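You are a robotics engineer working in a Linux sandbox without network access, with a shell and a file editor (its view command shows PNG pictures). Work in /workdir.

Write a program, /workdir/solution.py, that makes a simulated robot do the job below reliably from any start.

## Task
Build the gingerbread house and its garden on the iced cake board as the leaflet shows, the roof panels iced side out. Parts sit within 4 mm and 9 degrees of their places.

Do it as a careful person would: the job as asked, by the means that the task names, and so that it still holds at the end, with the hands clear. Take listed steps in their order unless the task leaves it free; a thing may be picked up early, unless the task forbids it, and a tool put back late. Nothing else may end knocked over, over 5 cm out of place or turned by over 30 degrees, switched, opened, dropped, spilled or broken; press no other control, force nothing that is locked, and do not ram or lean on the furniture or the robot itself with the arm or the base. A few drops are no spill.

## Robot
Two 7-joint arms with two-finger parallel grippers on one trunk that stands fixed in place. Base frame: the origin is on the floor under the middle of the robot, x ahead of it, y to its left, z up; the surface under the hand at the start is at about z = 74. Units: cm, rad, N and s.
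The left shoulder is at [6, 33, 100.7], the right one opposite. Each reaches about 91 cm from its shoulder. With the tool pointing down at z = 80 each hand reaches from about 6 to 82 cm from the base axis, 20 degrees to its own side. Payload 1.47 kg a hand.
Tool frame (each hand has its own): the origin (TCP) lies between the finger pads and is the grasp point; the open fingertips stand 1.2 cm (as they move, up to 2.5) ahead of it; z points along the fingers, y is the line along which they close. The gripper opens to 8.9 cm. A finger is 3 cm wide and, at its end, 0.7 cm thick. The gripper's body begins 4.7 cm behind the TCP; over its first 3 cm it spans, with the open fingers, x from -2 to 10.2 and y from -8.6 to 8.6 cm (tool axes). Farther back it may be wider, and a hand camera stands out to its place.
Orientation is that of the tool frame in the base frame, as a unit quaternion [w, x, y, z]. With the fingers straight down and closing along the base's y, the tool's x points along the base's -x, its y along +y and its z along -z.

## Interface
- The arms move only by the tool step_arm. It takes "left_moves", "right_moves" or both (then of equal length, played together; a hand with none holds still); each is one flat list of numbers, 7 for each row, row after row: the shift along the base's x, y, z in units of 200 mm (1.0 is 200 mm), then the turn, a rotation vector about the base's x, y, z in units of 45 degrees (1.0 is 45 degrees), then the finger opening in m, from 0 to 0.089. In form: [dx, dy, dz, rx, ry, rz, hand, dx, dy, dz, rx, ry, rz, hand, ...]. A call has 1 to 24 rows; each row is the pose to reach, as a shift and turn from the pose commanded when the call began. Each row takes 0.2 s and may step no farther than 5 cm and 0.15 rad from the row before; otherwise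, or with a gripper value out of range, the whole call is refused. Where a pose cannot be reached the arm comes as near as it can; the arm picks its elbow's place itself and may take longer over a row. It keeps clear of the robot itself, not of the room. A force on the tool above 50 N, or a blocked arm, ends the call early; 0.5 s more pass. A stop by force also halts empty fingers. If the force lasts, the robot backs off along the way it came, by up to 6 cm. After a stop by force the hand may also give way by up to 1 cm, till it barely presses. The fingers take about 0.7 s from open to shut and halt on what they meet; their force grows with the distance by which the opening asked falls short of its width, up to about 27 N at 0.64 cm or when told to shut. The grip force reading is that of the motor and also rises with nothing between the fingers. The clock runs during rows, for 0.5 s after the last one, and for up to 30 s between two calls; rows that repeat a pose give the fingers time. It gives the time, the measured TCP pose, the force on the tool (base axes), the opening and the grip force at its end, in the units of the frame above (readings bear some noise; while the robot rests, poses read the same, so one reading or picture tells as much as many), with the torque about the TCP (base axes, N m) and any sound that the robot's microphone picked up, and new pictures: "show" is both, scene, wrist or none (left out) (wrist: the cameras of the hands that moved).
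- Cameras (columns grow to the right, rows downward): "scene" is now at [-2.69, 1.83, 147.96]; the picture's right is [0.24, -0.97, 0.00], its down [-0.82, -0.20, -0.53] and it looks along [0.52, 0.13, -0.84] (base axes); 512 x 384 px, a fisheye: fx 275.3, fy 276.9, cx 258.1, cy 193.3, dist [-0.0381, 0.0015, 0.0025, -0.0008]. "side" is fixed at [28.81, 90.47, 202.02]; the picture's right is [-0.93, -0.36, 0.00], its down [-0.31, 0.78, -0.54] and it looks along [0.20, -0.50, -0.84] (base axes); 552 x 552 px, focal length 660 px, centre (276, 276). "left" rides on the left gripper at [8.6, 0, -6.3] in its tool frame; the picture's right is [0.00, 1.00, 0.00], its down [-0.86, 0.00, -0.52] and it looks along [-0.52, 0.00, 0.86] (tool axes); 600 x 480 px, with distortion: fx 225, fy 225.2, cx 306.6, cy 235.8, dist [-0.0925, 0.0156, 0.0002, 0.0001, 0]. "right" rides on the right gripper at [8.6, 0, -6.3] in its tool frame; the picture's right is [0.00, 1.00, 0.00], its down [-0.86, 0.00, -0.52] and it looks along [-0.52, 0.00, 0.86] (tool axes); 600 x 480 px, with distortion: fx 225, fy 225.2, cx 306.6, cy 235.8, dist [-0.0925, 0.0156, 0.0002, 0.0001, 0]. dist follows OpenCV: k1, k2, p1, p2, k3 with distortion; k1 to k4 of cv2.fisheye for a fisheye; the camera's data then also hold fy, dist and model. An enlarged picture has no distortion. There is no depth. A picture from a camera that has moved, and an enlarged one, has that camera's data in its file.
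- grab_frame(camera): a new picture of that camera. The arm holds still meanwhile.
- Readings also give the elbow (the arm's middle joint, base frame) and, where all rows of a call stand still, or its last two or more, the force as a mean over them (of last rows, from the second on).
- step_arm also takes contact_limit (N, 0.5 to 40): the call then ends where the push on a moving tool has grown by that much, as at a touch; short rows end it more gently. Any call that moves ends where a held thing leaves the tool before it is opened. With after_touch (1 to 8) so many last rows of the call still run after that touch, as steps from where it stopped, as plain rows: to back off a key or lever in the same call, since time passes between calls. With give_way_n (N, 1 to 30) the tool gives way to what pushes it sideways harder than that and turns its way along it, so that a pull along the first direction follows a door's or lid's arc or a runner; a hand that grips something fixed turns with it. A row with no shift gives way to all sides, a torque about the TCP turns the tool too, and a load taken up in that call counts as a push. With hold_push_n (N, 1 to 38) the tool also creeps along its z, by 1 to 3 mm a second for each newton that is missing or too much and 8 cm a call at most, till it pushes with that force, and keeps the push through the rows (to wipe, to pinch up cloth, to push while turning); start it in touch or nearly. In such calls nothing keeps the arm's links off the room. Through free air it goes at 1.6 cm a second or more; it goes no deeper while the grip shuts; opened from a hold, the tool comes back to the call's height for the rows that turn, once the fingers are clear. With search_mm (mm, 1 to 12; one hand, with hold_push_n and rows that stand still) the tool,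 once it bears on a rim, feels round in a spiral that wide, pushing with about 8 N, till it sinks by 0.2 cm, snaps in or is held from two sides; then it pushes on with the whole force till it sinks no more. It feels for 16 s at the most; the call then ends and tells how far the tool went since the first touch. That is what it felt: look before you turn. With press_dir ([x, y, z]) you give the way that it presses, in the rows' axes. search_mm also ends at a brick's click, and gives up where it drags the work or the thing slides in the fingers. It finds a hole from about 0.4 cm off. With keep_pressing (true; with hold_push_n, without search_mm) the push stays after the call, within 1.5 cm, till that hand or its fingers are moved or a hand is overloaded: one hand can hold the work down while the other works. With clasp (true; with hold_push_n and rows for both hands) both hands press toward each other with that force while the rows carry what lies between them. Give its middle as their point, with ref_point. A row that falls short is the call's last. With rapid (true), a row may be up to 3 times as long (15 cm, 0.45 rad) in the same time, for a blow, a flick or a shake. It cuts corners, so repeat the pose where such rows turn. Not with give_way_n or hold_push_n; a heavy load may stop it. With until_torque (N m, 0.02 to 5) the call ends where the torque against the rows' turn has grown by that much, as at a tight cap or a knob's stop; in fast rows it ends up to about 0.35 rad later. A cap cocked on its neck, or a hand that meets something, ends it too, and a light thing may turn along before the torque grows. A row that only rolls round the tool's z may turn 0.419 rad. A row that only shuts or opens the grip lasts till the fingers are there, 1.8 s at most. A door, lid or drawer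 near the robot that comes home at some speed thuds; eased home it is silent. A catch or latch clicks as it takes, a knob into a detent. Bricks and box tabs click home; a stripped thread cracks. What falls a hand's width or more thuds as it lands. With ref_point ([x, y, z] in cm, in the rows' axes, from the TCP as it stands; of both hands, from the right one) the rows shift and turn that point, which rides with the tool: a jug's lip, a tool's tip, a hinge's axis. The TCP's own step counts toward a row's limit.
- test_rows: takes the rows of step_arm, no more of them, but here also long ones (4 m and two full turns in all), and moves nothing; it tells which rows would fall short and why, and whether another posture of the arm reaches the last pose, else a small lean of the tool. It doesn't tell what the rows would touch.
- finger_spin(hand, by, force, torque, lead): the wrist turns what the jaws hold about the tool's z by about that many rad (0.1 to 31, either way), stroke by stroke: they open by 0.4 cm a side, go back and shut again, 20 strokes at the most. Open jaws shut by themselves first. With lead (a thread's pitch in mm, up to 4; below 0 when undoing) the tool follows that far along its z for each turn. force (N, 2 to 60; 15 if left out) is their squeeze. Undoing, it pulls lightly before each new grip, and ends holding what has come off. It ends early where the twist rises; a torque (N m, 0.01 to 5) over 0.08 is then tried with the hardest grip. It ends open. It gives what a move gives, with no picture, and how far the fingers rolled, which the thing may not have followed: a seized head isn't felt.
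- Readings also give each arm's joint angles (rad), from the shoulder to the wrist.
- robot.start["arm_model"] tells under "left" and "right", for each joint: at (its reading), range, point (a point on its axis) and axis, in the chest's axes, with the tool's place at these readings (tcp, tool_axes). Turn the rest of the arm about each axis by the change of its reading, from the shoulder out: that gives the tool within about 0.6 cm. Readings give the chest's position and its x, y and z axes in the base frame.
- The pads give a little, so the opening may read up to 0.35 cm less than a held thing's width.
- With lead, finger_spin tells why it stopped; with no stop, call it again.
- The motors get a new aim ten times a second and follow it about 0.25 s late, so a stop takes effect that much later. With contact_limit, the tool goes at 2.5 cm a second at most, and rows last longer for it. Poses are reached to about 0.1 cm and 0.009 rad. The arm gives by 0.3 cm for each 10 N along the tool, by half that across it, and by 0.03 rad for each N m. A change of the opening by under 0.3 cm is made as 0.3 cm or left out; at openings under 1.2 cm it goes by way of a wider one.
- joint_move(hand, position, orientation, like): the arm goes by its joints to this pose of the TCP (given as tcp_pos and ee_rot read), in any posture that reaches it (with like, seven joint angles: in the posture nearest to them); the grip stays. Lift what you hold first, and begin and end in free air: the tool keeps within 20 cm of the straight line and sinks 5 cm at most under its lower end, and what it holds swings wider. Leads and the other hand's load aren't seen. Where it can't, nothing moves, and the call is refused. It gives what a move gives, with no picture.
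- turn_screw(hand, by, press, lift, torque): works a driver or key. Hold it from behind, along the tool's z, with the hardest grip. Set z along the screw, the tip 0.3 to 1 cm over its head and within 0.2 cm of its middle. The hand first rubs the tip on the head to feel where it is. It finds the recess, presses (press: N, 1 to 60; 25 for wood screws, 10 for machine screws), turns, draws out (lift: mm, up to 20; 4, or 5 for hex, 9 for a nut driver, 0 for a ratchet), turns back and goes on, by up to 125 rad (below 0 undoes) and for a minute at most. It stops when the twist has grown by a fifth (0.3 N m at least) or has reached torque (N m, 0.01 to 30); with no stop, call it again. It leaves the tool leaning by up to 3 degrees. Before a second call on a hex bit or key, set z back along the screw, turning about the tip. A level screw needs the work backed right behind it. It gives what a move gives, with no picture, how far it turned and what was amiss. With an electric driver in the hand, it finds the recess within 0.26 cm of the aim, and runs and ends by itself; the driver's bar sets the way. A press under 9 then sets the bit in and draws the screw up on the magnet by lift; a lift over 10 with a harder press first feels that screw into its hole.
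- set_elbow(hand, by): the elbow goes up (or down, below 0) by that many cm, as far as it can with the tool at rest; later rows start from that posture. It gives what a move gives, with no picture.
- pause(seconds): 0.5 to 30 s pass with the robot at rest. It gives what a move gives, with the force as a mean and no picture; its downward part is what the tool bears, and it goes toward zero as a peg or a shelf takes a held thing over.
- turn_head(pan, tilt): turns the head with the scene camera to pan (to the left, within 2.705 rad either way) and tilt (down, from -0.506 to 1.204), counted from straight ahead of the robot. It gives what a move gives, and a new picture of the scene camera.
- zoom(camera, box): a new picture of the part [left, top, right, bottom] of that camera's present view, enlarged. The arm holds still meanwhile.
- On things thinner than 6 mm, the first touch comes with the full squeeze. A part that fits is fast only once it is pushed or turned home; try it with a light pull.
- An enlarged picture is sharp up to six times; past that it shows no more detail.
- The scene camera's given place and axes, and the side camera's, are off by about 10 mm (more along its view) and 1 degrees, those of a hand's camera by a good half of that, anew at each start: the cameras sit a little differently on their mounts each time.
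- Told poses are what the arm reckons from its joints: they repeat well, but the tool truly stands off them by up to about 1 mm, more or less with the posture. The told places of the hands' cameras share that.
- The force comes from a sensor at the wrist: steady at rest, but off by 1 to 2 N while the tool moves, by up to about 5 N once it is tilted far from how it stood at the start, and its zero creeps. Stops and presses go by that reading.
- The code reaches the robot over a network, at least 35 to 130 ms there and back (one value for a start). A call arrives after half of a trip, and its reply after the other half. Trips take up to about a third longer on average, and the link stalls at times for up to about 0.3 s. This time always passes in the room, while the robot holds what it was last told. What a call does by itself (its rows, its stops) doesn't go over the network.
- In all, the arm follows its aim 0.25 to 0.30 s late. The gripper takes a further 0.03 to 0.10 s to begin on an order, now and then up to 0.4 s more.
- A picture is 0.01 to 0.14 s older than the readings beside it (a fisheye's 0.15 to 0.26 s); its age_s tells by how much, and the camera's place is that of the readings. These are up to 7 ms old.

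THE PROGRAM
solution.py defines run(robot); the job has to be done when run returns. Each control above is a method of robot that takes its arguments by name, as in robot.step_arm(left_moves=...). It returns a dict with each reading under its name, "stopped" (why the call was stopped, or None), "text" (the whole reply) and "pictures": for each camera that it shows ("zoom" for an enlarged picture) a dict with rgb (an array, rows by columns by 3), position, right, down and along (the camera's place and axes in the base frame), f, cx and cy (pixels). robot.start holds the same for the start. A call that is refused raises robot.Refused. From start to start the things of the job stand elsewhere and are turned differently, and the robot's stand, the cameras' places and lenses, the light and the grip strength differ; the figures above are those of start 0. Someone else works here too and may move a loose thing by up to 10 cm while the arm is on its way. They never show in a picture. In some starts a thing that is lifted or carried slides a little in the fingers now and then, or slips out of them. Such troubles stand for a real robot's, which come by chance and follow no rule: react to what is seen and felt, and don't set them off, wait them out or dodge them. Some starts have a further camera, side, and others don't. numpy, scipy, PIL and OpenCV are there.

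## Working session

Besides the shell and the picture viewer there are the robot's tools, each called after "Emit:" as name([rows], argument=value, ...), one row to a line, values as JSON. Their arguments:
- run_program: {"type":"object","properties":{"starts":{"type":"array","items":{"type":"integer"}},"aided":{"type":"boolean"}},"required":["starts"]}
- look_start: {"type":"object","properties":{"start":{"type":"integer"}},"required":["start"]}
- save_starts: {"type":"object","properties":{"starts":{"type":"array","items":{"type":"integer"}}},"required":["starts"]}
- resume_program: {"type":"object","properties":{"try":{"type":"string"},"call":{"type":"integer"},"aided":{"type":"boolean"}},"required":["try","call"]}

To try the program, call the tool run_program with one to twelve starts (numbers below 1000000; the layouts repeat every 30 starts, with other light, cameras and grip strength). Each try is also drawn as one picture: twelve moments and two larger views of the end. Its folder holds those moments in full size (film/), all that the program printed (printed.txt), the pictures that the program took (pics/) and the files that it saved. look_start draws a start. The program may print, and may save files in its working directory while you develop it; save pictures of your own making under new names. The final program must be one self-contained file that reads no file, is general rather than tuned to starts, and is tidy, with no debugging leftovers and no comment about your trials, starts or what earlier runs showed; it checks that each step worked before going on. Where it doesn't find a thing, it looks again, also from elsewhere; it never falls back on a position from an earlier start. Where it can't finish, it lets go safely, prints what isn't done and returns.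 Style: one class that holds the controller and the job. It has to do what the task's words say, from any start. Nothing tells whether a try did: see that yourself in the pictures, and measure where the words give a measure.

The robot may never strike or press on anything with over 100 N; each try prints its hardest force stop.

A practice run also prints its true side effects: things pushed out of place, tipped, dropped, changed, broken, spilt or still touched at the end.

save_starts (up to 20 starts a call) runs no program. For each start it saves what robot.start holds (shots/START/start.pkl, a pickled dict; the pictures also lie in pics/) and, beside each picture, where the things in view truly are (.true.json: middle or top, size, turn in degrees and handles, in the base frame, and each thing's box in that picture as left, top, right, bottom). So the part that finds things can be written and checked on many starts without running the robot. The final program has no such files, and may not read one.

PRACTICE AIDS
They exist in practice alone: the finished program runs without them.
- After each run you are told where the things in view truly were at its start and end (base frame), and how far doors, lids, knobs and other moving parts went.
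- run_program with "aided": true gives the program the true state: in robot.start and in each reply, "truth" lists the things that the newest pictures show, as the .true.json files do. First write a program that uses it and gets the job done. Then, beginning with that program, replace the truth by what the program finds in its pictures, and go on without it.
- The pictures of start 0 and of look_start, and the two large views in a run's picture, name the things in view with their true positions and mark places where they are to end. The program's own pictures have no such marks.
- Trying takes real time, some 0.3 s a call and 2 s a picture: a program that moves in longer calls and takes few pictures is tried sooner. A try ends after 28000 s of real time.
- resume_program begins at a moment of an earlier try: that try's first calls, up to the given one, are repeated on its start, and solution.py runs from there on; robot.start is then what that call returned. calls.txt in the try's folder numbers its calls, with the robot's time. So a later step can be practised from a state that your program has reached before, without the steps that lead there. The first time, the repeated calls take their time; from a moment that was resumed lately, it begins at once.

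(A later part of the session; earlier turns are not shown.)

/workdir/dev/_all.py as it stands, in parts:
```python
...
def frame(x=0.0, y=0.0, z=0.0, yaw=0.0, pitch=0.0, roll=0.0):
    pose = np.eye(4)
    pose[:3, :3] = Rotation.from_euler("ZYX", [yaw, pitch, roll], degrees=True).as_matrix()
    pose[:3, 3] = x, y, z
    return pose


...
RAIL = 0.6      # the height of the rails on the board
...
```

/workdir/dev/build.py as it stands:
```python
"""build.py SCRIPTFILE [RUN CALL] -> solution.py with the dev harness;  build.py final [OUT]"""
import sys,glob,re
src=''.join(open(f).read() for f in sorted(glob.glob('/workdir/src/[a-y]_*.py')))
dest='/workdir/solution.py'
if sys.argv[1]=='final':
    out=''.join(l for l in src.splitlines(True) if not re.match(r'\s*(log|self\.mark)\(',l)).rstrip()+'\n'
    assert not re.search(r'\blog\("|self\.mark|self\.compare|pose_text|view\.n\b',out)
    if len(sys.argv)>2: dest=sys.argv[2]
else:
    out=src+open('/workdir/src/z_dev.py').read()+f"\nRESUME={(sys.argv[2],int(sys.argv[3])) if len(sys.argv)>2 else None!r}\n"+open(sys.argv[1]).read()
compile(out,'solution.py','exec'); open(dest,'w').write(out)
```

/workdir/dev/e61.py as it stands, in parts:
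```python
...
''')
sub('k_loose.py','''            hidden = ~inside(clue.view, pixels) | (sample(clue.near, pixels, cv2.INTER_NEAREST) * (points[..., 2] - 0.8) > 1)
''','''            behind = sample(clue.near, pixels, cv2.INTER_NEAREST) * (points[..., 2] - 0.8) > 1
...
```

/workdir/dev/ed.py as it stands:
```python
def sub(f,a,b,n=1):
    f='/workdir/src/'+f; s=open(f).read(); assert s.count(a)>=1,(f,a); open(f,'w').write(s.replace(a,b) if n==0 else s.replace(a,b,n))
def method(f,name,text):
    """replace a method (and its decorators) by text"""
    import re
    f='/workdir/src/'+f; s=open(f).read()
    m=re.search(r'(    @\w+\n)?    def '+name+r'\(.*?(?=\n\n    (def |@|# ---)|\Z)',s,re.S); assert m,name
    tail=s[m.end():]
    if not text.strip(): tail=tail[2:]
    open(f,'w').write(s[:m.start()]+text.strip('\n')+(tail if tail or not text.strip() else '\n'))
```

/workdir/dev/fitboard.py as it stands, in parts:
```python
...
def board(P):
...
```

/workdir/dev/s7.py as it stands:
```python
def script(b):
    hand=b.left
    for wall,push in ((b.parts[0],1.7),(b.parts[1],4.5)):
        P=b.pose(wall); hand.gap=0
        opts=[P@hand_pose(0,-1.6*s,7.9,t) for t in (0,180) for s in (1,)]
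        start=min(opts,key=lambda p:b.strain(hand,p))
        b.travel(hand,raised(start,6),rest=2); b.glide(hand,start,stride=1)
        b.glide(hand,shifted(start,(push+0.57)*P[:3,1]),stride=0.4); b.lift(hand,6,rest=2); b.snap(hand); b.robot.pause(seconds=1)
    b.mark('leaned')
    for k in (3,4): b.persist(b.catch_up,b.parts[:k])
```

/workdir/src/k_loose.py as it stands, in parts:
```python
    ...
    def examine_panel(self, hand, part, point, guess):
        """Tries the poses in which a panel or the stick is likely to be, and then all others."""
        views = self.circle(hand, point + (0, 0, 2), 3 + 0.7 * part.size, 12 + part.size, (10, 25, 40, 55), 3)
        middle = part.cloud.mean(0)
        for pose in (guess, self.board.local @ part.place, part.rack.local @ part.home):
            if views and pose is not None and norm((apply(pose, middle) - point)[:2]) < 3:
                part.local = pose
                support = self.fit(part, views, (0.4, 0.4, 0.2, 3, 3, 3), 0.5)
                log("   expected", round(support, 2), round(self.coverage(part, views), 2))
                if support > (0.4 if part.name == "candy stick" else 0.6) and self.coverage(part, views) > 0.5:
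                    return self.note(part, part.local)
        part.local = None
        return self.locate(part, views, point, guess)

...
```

Emit:
resume_program(try="043_start21", call=168, aided=true)

```text
start 21: the program ran to its end; ended at 1269 s after 304 calls; force stops 0; side effects: none; picture: runs/046_start21/film.png
truly, at the start (base frame, cm): iced cake board middle [65.3, 20.7, 75.0], turned 1.0 degrees; gingerbread wall middle [57.0, 65.8, 78.2], turned -111.0 degrees; gingerbread gable middle [71.5, 53.3, 80.9], turned -111.0 degrees; gingerbread roof panel middle [60.3, 57.6, 79.2], turned -111.0 degrees; tree foot middle [64.4, -5.4, 77.5], turned -89.0 degrees; tree top middle [69.9, -5.3, 78.8], turned -89.0 degrees; gingerbread man middle [58.9, -5.5, 78.1], turned -89.0 degrees; gingerbread fence middle [53.4, -5.1, 76.6], turned -89.0 degrees; gingerbread wall middle [52.4, 53.8, 78.2], turned -111.0 degrees; gingerbread gable middle [76.6, 51.3, 80.9], turned -111.0 degrees; gingerbread roof panel middle [65.7, 55.5, 79.2], turned -111.0 degrees; tree foot middle [64.6, -15.4, 77.5], turned -89.0 degrees; tree top middle [70.1, -15.3, 78.8], turned -89.0 degrees; gingerbread man middle [59.1, -15.5, 78.1], turned -89.0 degrees; gingerbread fence middle [53.6, -16.1, 76.6], turned -89.0 degrees; candy stick middle [64.5, 44.9, 76.3], turned -21.0 degrees
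truly, at the end (base frame, cm): iced cake board middle [46.3, -1.2, 75.0], turned 1.0 degrees; gingerbread wall middle [41.7, 3.2, 78.6], turned 91.0 degrees; gingerbread gable middle [52.1, 19.0, 79.9], turned -165.0 degrees; gingerbread roof panel middle [56.2, 57.3, 79.2], turned -112.0 degrees; tree foot middle [64.3, -23.3, 77.5], turned -89.0 degrees; tree top middle [69.8, -23.1, 78.8], turned -89.0 degrees; gingerbread man middle [58.8, -23.4, 78.1], turned -89.0 degrees; gingerbread fence middle [53.3, -23.0, 76.6], turned -89.0 degrees; gingerbread wall middle [47.8, 3.3, 76.1], turned 91.0 degrees; gingerbread gable middle [72.5, 50.8, 80.9], turned -112.0 degrees; gingerbread roof panel middle [61.6, 55.1, 79.2], turned -112.0 degrees; tree foot middle [64.5, -33.3, 77.5], turned -89.0 degrees; tree top middle [70.1, -33.1, 78.8], turned -89.0 degrees; gingerbread man middle [59.0, -33.4, 78.1], turned -89.0 degrees; gingerbread fence middle [53.6, -34.0, 76.6], turned -89.0 degrees; candy stick middle [60.2, 44.5, 76.3], turned -22.0 degrees
Setback: the gable did not go into its place.
Setback: no way to take the wall.
Setback: no way to take the wall.
Setback: no way to take the wall.
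Setback: no way to take the wall.
Setback: no way to take the wall.
Setback: no way to take the wall.
Setback: no way to take the wall.
Setback: no way to take the wall.
Setback: no way to take the wall.
Setback: no way to take the wall.
Setback: no way to take the wall.

    script(b)
    ~~~~~~^^^
  File "solution.py", line 2208, in script
    for k in (3,4): b.persist(b.catch_up,b.parts[:k])
                    ~~~~~~~~~^^^^^^^^^^^^^^^^^^^^^^^^
  File "solution.py", line 2022, in persist
    raise Trouble(str(trouble))
<run_path>.Trouble: no way to take the wall
```

```bash
cd /workdir; grep -v "servo\|fit board" runs/046*/log.txt | cut -c1-180
```

```text
   #171 MOVED wall 0 [-1.1   0.02 -0.1 ]
   #177 MOVED wall 1 [-3.    0.07 -2.5 ]
== #180 t=459 cpu=3 real=29 leaned
   plan 0.5 left [67.44 52.8  75.  ] ypr [-111.98    0.      0.  ] [ 0.   0.  10.6] ypr [180.   0. 180.]
   fit house rack v[183] reach 0.6 support 0.69 moved [ 0.04  0.04 -0.13  0.32 -0.1  -0.  ] 
   coverage 0.92  true-belief [-0.03 -0.07  0.  ] yaw -0.0 tilt 0
   gripped 0 0.64 27.5
   hover 0.64 27.4  true-belief [-0.09 -0.05  0.  ] yaw -0.1 tilt 0
   bearers [np.float64(0.82), np.float64(0.81)]
   #197 stopped: stopped in row 15 (left hand): the force on the tool changed by as much as was asked; the 
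   sank [ 0.    0.06 -3.16 -0.11 -0.35  0.13] 3.16 [-0.5, -0.2, 2.2]  true-belief [-0.01 -0.03 -0.06] yaw -0.1 tilt 0
   #201 stopped: stopped in row 18 (left hand): the force on the tool changed by as much as was asked; the 
   stood at 0.009733259756245616 0.8  true-belief [-0.05  0.02 -0.01] yaw -0.1 tilt 0
TROUBLE the gable did not go into its place
== #204 t=523 cpu=6 real=111 trouble
   fit wall v[206, 210, 214] reach 0.5 support 0.31 moved [-0.15  0.1   0.22 -1.73 -1.13  0.58]  true-belief [ 0.2   0.81 -0.19] yaw -0.9 tilt 18
   expected 0.31 0.75
   fit wall v[206, 210, 214] reach 0.5 support 0.30 moved [-0.15  0.06  0.23 -1.55 -1.4   0.5 ]  true-belief [ 0.19  0.81 -0.21] yaw -0.9 tilt 18
   expected 0.3 0.75
   fit wall v[206, 210, 214] reach 0.6 support 0.18 moved [ 0.32 -0.32 -0.17 -0.43 -1.3  -0.51]  true-belief [-3.27 -0.12 -0.05] yaw 87.7 tilt 97
   located 1.47 0.18 [47.1   7.16 77.06] ypr [-176.71  -17.68  -91.5 ]
   fit wall v[206, 210, 214] reach 0.6 support 0.21 moved [ 0.12  0.33  0.24  0.48 -0.2   2.26]  true-belief [ 1.99 -0.49  0.06] yaw -89.6 tilt 97
   located 1.47 0.21 [48.4   0.91 76.1 ] ypr [  0.58  11.88 -91.25]
   fit wall v[206, 210, 214] reach 0.6 support 0.32 moved [-0.27 -0.18  0.26  7.39  7.25  1.55]  true-belief [ 0.04 -0.15 -2.26] yaw -1.2 tilt 97
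   located 1.38 0.32 [51.36  4.19 76.11] ypr [ 92.21  -0.18 -99.23]
   fit wall v[206, 210, 214] reach 0.6 support 0.30 moved [-0.13  0.1   0.24 -1.59 -1.38  0.66]  true-belief [ 0.2   0.81 -0.22] yaw -1.0 tilt 18
   located 1.09 0.3 [44.3   3.91 75.64] ypr [91.96 -1.37 -1.6 ]
   fit wall v[222, 226, 230] reach 0.6 support 0.65 moved [-0.07  0.12 -0.22  0.36  0.31  1.64]  true-belief [ 0.06  0.14 -0.14] yaw -0.2 tilt 97
   located 1.54 0.65 [47.37  4.08 75.69] ypr [91.18  0.17 85.  ]
   fit wall v[222, 226, 230] reach 0.6 support 0.77 moved [ 0.   -0.11 -0.1  -1.63 -0.14 -0.54]  true-belief [-0.06  0.14  0.14] yaw -0.2 tilt 97
   located 1.53 0.77 [53.74  4.21 76.27] ypr [-88.83  -0.18  95.34]
   fit wall v[222, 226, 230] reach 0.6 support 0.15 moved [-0.58  0.17  0.05 -5.94  6.18 -6.12]  true-belief [-2.73 -0.85  0.82] yaw 83.7 tilt 97
   located 1.39 0.15 [48.29 -0.21 76.76] ypr [-172.71  -11.75   79.55]
   misplacement [-0.05 -6.34 -2.35] 95.3
TROUBLE no way to take the wall
== #231 t=606 cpu=43 real=234 trouble
   layout []
   fit wall v[235, 240, 243] reach 0.5 support 0.91 moved [ 0.05 -0.03  0.08  0.94  0.06  0.02]  true-belief [-0.11  0.14  0.07] yaw -0.2 tilt 97
   expected 0.91 0.96
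   misplacement [-0.03 -6.36 -2.29] 96.3
TROUBLE no way to take the wall
== #244 t=660 cpu=65 real=302 trouble
   layout [('board', array([-3.,  0.,  0.]))]
   #248 stopped: stopped in row 3 (left hand): the force on the tool changed by as much as was asked; the c
   pinch 5.960000000000008 [-1.0, 1.2, 5.1]
   #255 stopped: stopped in row 3 (left hand): the force on the tool changed by as much as was asked; the c
   pinch 5.950000000000003 [-0.8, 0.6, 4.7]
   #264 stopped: stopped in row 10 (left hand): the force on the tool changed by as much as was asked; the 
   pinch -0.20999999999999375 [0.1, -0.2, 1.3]
   slid [-0.1, 0.8, -1.5] -0.14000000000000057
   fit wall v[274, 279, 283] reach 0.5 support 0.80 moved [ 0.06 -0.15  0.03 -0.22  0.03 -0.12]  true-belief [-0.12  0.14  0.14] yaw -0.1 tilt 97
   expected 0.8 0.96
   misplacement [-0.03 -6.33 -2.32] 96.1
TROUBLE no way to take the wall
== #284 t=751 cpu=93 real=427 trouble
   layout [('board', array([3., 0., 0.]))]
   #289 stopped: stopped in row 8 (left hand): the force on the tool changed by as much as was asked; the c
   pinch -0.18999999999999773 [-0.3, -0.9, 1.0]
   slid [-3.8, -0.9, -0.8] -0.14999999999999147
   fit wall v[299, 303, 306] reach 0.5 support 0.78 moved [ 0.06 -0.02 -0.02  1.83 -0.14  0.32]  true-belief [-0.11  0.14  0.09] yaw 0.3 tilt 97
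   expected 0.78 0.96
   misplacement [-0.04 -6.36 -2.18] 97.9
TROUBLE no way to take the wall
== #307 t=815 cpu=114 real=513 trouble
   layout [('board', array([-3.,  0.,  0.]))]
   #312 stopped: stopped in row 10 (left hand): the force on the tool changed by as much as was asked; the 
   pinch -0.20999999999999375 [-0.5, -0.4, 2.0]
   slid [2.1, -0.4, -2.7] -0.14999999999999147
   fit wall v[322, 326, 329] reach 0.5 support 0.81 moved [-0.09 -0.34  0.01 -1.73  0.19 -0.2 ]  true-belief [-0.    0.14  0.17] yaw -0.1 tilt 97
   expected 0.81 0.96
   misplacement [-0.04 -6.32 -2.3 ] 96.2
TROUBLE no way to take the wall
== #330 t=882 cpu=135 real=615 trouble
   layout [('board', array([3., 0., 0.]))]
   #335 stopped: stopped in row 10 (left hand): the force on the tool changed by as much as was asked; the 
   pinch -0.18999999999999773 [-0.6, -0.6, 2.1]
   slid [-3.5, -0.9, -0.2] -0.14000000000000057
   fit wall v[345, 349, 352] reach 0.5 support 0.78 moved [ 0.08 -0.05 -0.03  1.38 -0.23  0.2 ]  true-belief [-0.16  0.13  0.12] yaw 0.5 tilt 97
   expected 0.78 0.96
   misplacement [-0.04 -6.33 -2.21] 97.5
TROUBLE no way to take the wall
== #353 t=946 cpu=155 real=696 trouble
   layout [('board', array([-3.,  0.,  0.]))]
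   pinch -0.21999999999999886 [-0.2, -0.7, 2.8]
   slid [2.7, 1.0, 1.2] -0.12999999999999545
   fit wall v[368, 372, 375] reach 0.5 support 0.77 moved [ 0.06 -0.15  0.02  0.7   0.11  0.22]  true-belief [-0.17  0.11  0.12] yaw -0.2 tilt 97
   expected 0.77 0.96
   misplacement [-0.04 -6.3  -2.15] 98.2
TROUBLE no way to take the wall
== #376 t=1006 cpu=174 real=774 trouble
   layout [('board', array([3., 0., 0.]))]
   #381 stopped: stopped in row 9 (left hand): the force on the tool changed by as much as was asked; the c
   pinch -0.1799999999999926 [-0.1, -0.9, 1.4]
   slid [-3.5, -0.8, -1.1] -0.1599999999999966
   fit wall v[391, 396, 400] reach 0.5 support 0.84 moved [ 0.03 -0.38  0.06 -1.64  0.03 -0.48]  true-belief [-0.12  0.14  0.05] yaw 0.1 tilt 97
   expected 0.84 0.96
   misplacement [-0.02 -6.29 -2.28] 96.6
TROUBLE no way to take the wall
== #401 t=1077 cpu=196 real=866 trouble
   layout [('board', array([-3. , -1.5,  0. ]))]
   #407 stopped: stopped in row 10 (left hand): the force on the tool changed by as much as was asked; the 
   pinch -0.20000000000000284 [0.0, -0.4, 1.8]
   slid [2.1, -0.1, -3.2] -0.12000000000000455
   fit wall v[417, 421, 425] reach 0.5 support 0.70 moved [ 0.01 -0.17 -0.03 -0.6  -0.13  0.66]  true-belief [-0.07  0.12  0.14] yaw 0.2 tilt 97
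   expected 0.7 0.96
   misplacement [-0.07 -6.3  -2.26] 96.0
TROUBLE no way to take the wall
== #426 t=1142 cpu=217 real=957 trouble
   layout [('board', array([3., 0., 0.]))]
   pinch -0.18999999999999773 [-0.8, 0.2, 3.8]
   slid [-5.0, -0.7, 3.1] -0.14999999999999147
   fit wall v[441, 445, 448] reach 0.5 support 0.79 moved [ 0.02 -0.03  0.02  2.13 -0.14 -0.27]  true-belief [-0.09  0.11  0.05] yaw 0.7 tilt 97
   expected 0.79 0.96
   misplacement [-0.04 -6.29 -2.16] 98.1
TROUBLE no way to take the wall
== #449 t=1207 cpu=238 real=1039 trouble
   layout [('board', array([-3.,  0.,  0.]))]
   pinch -0.1799999999999926 [-0.9, 0.5, 3.8]
   slid [3.0, 0.6, 0.3] -0.14000000000000057
   fit wall v[464, 468, 471] reach 0.5 support 0.83 moved [-0.09 -0.35  0.02 -1.51  0.06 -0.06]  true-belief [-0.04  0.14  0.09] yaw 0.3 tilt 97
   expected 0.83 0.96
   misplacement [-0.04 -6.28 -2.25] 96.6
TROUBLE no way to take the wall
== #472 t=1269 cpu=253 real=1121 trouble
Traceback (most recent call last):
  File "solution.py", line 2193, in run
    script(b)
    ~~~~~~^^^
  File "solution.py", line 2208, in script
    for k in (3,4): b.persist(b.catch_up,b.parts[:k])
                    ~~~~~~~~~^^^^^^^^^^^^^^^^^^^^^^^^
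  File "solution.py", line 2022, in persist
    raise Trouble(str(trouble))
<run_path>.Trouble: no way to take the wall

== #472 t=1269 cpu=253 real=1121 end
```

```bash
cd /workdir/dev; python - <<'E'
from ed import *
sub('k_loose.py','''        middle = part.cloud.mean(0)
        for pose in (guess, self.board.local @ part.place, part.rack.local @ part.home):
''','''        middle, place = part.cloud.mean(0), self.board.local @ part.place
        askew = [place @ frame(roll=roll) for roll in (-16, 16) if part.entry == RAIL]
        for pose in (guess, place, part.rack.local @ part.home, *askew):
''')
E
sed -i 's/(b.parts\[1\],4.5)/(b.parts[1],1.3)/; s/for k in (3,4): b.persist(b.catch_up,b.parts\[:k\])/for k in range(3):\n        try: b.catch_up(b.parts[:3]); break\n        except Trouble as t: log("TROUBLE",t)/' s7.py; cat s7.py; cd ..; python dev/build.py dev/s7.py 043_start21 168
```

```text
def script(b):
    hand=b.left
    for wall,push in ((b.parts[0],1.7),(b.parts[1],1.3)):
        P=b.pose(wall); hand.gap=0
        opts=[P@hand_pose(0,-1.6*s,7.9,t) for t in (0,180) for s in (1,)]
        start=min(opts,key=lambda p:b.strain(hand,p))
        b.travel(hand,raised(start,6),rest=2); b.glide(hand,start,stride=1)
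        b.glide(hand,shifted(start,(push+0.57)*P[:3,1]),stride=0.4); b.lift(hand,6,rest=2); b.snap(hand); b.robot.pause(seconds=1)
    b.mark('leaned')
    for k in range(3):
        try: b.catch_up(b.parts[:3]); break
        except Trouble as t: log("TROUBLE",t)
```

Emit:
resume_program(try="043_start21", call=168, aided=true)

```text
start 21: the program ran to its end; ended at 736 s after 123 calls; force stops 0; side effects: none; picture: runs/047_start21/film.png
truly, at the start (base frame, cm): iced cake board middle [65.3, 20.7, 75.0], turned 1.0 degrees; gingerbread wall middle [57.0, 65.8, 78.2], turned -111.0 degrees; gingerbread gable middle [71.5, 53.3, 80.9], turned -111.0 degrees; gingerbread roof panel middle [60.3, 57.6, 79.2], turned -111.0 degrees; tree foot middle [64.4, -5.4, 77.5], turned -89.0 degrees; tree top middle [69.9, -5.3, 78.8], turned -89.0 degrees; gingerbread man middle [58.9, -5.5, 78.1], turned -89.0 degrees; gingerbread fence middle [53.4, -5.1, 76.6], turned -89.0 degrees; gingerbread wall middle [52.4, 53.8, 78.2], turned -111.0 degrees; gingerbread gable middle [76.6, 51.3, 80.9], turned -111.0 degrees; gingerbread roof panel middle [65.7, 55.5, 79.2], turned -111.0 degrees; tree foot middle [64.6, -15.4, 77.5], turned -89.0 degrees; tree top middle [70.1, -15.3, 78.8], turned -89.0 degrees; gingerbread man middle [59.1, -15.5, 78.1], turned -89.0 degrees; gingerbread fence middle [53.6, -16.1, 76.6], turned -89.0 degrees; candy stick middle [64.5, 44.9, 76.3], turned -21.0 degrees
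truly, at the end (base frame, cm): iced cake board middle [49.0, -0.3, 75.0], turned 1.0 degrees; gingerbread wall middle [44.5, 4.1, 78.6], turned 91.0 degrees; gingerbread gable middle [48.9, 7.7, 81.3], turned -179.0 degrees; gingerbread roof panel middle [56.2, 57.3, 79.2], turned -112.0 degrees; tree foot middle [64.3, -23.3, 77.5], turned -89.0 degrees; tree top middle [69.8, -23.1, 78.8], turned -89.0 degrees; gingerbread man middle [58.8, -23.4, 78.1], turned -89.0 degrees; gingerbread fence middle [53.3, -23.0, 76.6], turned -89.0 degrees; gingerbread wall middle [53.5, 4.2, 78.6], turned 91.0 degrees; gingerbread gable middle [72.5, 50.8, 80.9], turned -112.0 degrees; gingerbread roof panel middle [61.6, 55.1, 79.2], turned -112.0 degrees; tree foot middle [64.5, -33.3, 77.5], turned -89.0 degrees; tree top middle [70.1, -33.1, 78.8], turned -89.0 degrees; gingerbread man middle [59.0, -33.4, 78.1], turned -89.0 degrees; gingerbread fence middle [53.6, -34.0, 76.6], turned -89.0 degrees; candy stick middle [60.2, 44.5, 76.3], turned -22.0 degrees
```

```bash
cd /workdir; grep -v "servo\|fit board" runs/047*/log.txt | cut -c1-180
```

```text
   #171 MOVED wall 0 [-1.    0.02 -0.1 ]
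   #177 MOVED wall 1 [-1.    0.02 -0.1 ]
== #180 t=456 cpu=2 real=28 leaned
   plan 0.5 left [67.44 52.8  75.  ] ypr [-111.98    0.      0.  ] [ 0.   0.  10.6] ypr [180.   0. 180.]
   fit house rack v[183] reach 0.6 support 0.70 moved [ 0.05  0.04 -0.14  0.34 -0.06 -0.03] 
   coverage 0.9  true-belief [-0.04 -0.07  0.  ] yaw 0.0 tilt 0
   gripped 0 0.64 26.8
   hover 0.64 27.6  true-belief [-0.07  0.02 -0.03] yaw -0.4 tilt 0
   bearers [np.float64(0.82), np.float64(0.77)]
   #195 stopped: stopped in row 15 (left hand): the force on the tool changed by as much as was asked; the 
   sank [ 0.04  0.04 -3.21  0.   -0.11 -0.14] 3.21 [-0.5, 0.0, 1.5]  true-belief [-0.08  0.   -0.01] yaw -0.4 tilt 0
   #199 stopped: stopped in row 17 (left hand): the force on the tool changed by as much as was asked; the 
   stood at 0.019876639942850716 0.8  true-belief [-0.09 -0.   -0.02] yaw 0.1 tilt 0
TROUBLE the gable did not go into its place
   fit wall v[204, 208, 212] reach 0.5 support 0.29 moved [ 0.18  0.07  0.24 -0.86 -0.53  0.06]  true-belief [-0.18  0.85 -0.23] yaw -0.3 tilt 18
   expected 0.29 0.64
   fit wall v[204, 208, 212] reach 0.5 support 0.29 moved [ 0.18  0.08  0.25 -0.79 -0.59  0.2 ]  true-belief [-0.17  0.85 -0.24] yaw -0.3 tilt 18
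   expected 0.29 0.64
   fit wall v[204, 208, 212] reach 0.5 support 0.83 moved [-0.05 -0.05 -0.   -1.27 -0.52 -0.42]  true-belief [0.05 0.04 0.15] yaw 0.1 tilt 18
   expected 0.83 0.93
   misplacement [-0.08  0.85  0.02] 17.3
   plan 0.1 left [44.53  4.   75.56] ypr [ 90.88  -0.62 -17.26] [0.  0.  5.7] ypr [180.   0. 180.]
   fit wall v[215] reach 0.3 support 0.92 moved [ 0.01  0.05 -0.   -0.    0.    0.53]  TRUE [-0.92 -0.1  -0.  ] true-belief [0.04 0.03 0.01] yaw -0.4 tilt 18
   coverage 0.89  TRUE [-0.92 -0.1  -0.  ] true-belief [0.04 0.03 0.01] yaw -0.4 tilt 18
   gripped 0 0.64 27.3
   hover 0.64 27.2  true-belief [ 0.04 -0.02 -0.05] yaw -0.1 tilt 1
   bearers []
   sank [ 0.01 -0.04 -0.1  -0.16 -0.33 -0.24] 0.1 [-2.0, 0.4, 5.3]  true-belief [ 0.1  -0.02 -0.1 ] yaw -0.5 tilt 1
   fit wall v[230] reach 0.5 support 0.97 moved [-0.03 -0.07 -0.13 -0.02 -0.32  0.16]  TRUE [ 0.08 -0.02 -0.  ] true-belief [0.15 0.02 0.13] yaw -0.3 tilt 0
   verify wall 0.97 0.88 False  TRUE [ 0.08 -0.02 -0.  ] true-belief [0.15 0.02 0.13] yaw -0.3 tilt 0
   misplacement [-0.04 -0.07 -0.13] 0.4
== #230 t=583 cpu=20 real=217 put wall
   fit wall v[233, 237, 240] reach 0.5 support 0.17 moved [ 0.26 -0.06  0.09 -5.66  0.11 -0.25]  true-belief [-0.23  0.81 -0.09] yaw 0.1 tilt 19
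   expected 0.17 0.72
   fit wall v[233, 237, 240] reach 0.5 support 0.18 moved [ 0.3  -0.05  0.08 -5.57  0.15 -0.25]  true-belief [-0.23  0.82 -0.09] yaw 0.1 tilt 19
   expected 0.18 0.72
   fit wall v[233, 237, 240] reach 0.5 support 0.89 moved [-0.04 -0.08 -0.05 -3.45 -0.06 -0.44]  true-belief [0.12 0.05 0.13] yaw 0.2 tilt 19
   expected 0.89 0.91
   misplacement [-0.04  0.91 -0.04] 19.5
   plan 2.8 left [53.56  4.11 75.53] ypr [ 90.79  -0.19 -19.45] [0.  0.  5.7] ypr [180.   0. 180.]
   fit wall v[243] reach 0.3 support 0.96 moved [-0.04  0.03 -0.    0.    0.    0.38]  TRUE [-1.02 -0.06 -0.1 ] true-belief [ 0.16  0.08 -0.02] yaw -0.1 tilt 19
   coverage 0.87  TRUE [-1.02 -0.06 -0.1 ] true-belief [ 0.16  0.08 -0.02] yaw -0.1 tilt 19
   gripped 0 0.6 27.0
   hover 0.6 27.3  true-belief [ 0.2  -0.02  0.01] yaw 0.0 tilt 0
   bearers []
   sank [ 0.05 -0.01 -0.01 -0.24 -0.08  0.09] 0.01 [-0.3, -0.2, 1.2]  true-belief [ 0.16 -0.04 -0.01] yaw -0.1 tilt 0
   fit wall v[258] reach 0.5 support 0.98 moved [ 0.01 -0.13 -0.06 -0.57  0.5   0.01]  TRUE [ 0.08  0.02 -0.  ] true-belief [0.07 0.04 0.06] yaw -0.2 tilt 0
   verify wall 0.98 0.87 False  TRUE [ 0.08  0.02 -0.  ] true-belief [0.07 0.04 0.06] yaw -0.2 tilt 0
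   misplacement [ 0.03 -0.1  -0.06] 0.8
== #258 t=651 cpu=36 real=328 put wall
   fit gable v[262, 266, 269] reach 0.5 support 0.96 moved [-0.13  0.15 -0.05  0.17  0.05  0.04]  true-belief [ 0.03 -0.14  0.05] yaw 0.0 tilt 0
   expected 0.96 0.85
   misplacement [ 3.52 11.1  -1.39] 13.8
   plan 0.3 left [52.17 18.86 74.01] ypr [-165.02    0.05    0.17] [ 0.   0.  10.6] ypr [180.   0. 180.]
   fit gable v[272] reach 0.3 support 0.98 moved [ 0.02 -0.02 -0.   -0.    0.    0.01]  true-belief [ 0.01 -0.12 -0.01] yaw 0.0 tilt 0
   coverage 0.88  true-belief [ 0.01 -0.12 -0.01] yaw 0.0 tilt 0
   gripped 0 0.64 27.7
   hover 0.64 27.1  true-belief [ 0.01 -0.05 -0.06] yaw 0.5 tilt 1
   bearers [np.float64(0.88), np.float64(0.88)]
   sank [ 0.    0.02 -0.01  0.11  0.23  0.1 ] 0.01 [-0.5, -1.2, 2.9]  true-belief [ 0.07  0.02 -0.01] yaw -0.0 tilt 0
   fit gable v[291] reach 0.5 support 0.86 moved [ 0.05  0.   -0.04  0.56 -0.   -0.18]  TRUE [ 0.04 -0.1  -0.  ] true-belief [-0.09  0.04  0.04] yaw 0.0 tilt 0
   verify gable 0.86 0.97 False  TRUE [ 0.04 -0.1  -0.  ] true-belief [-0.09  0.04  0.04] yaw 0.0 tilt 0
   misplacement [ 0.05 -0.04 -0.04] 0.6
== #291 t=736 cpu=46 real=441 put gable
== #291 t=736 cpu=46 real=441 end
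```

```bash
cd /workdir && python dev/build.py final && cp solution.py dev/final_v2.py && wc solution.py && awk 'length>120' solution.py | wc -l && grep -n "log(\|mark(\|truth\|open(" solution.py | head; python -m pyflakes solution.py 2>&1 | head
```

```text
  2065  13126 109856 solution.py
0
782:        logs = np.log(cv2.GaussianBlur(picture["rgb"].astype(np.float32), (0, 0), 0.7) + 12)
python3.13: No module named pyflakes
```

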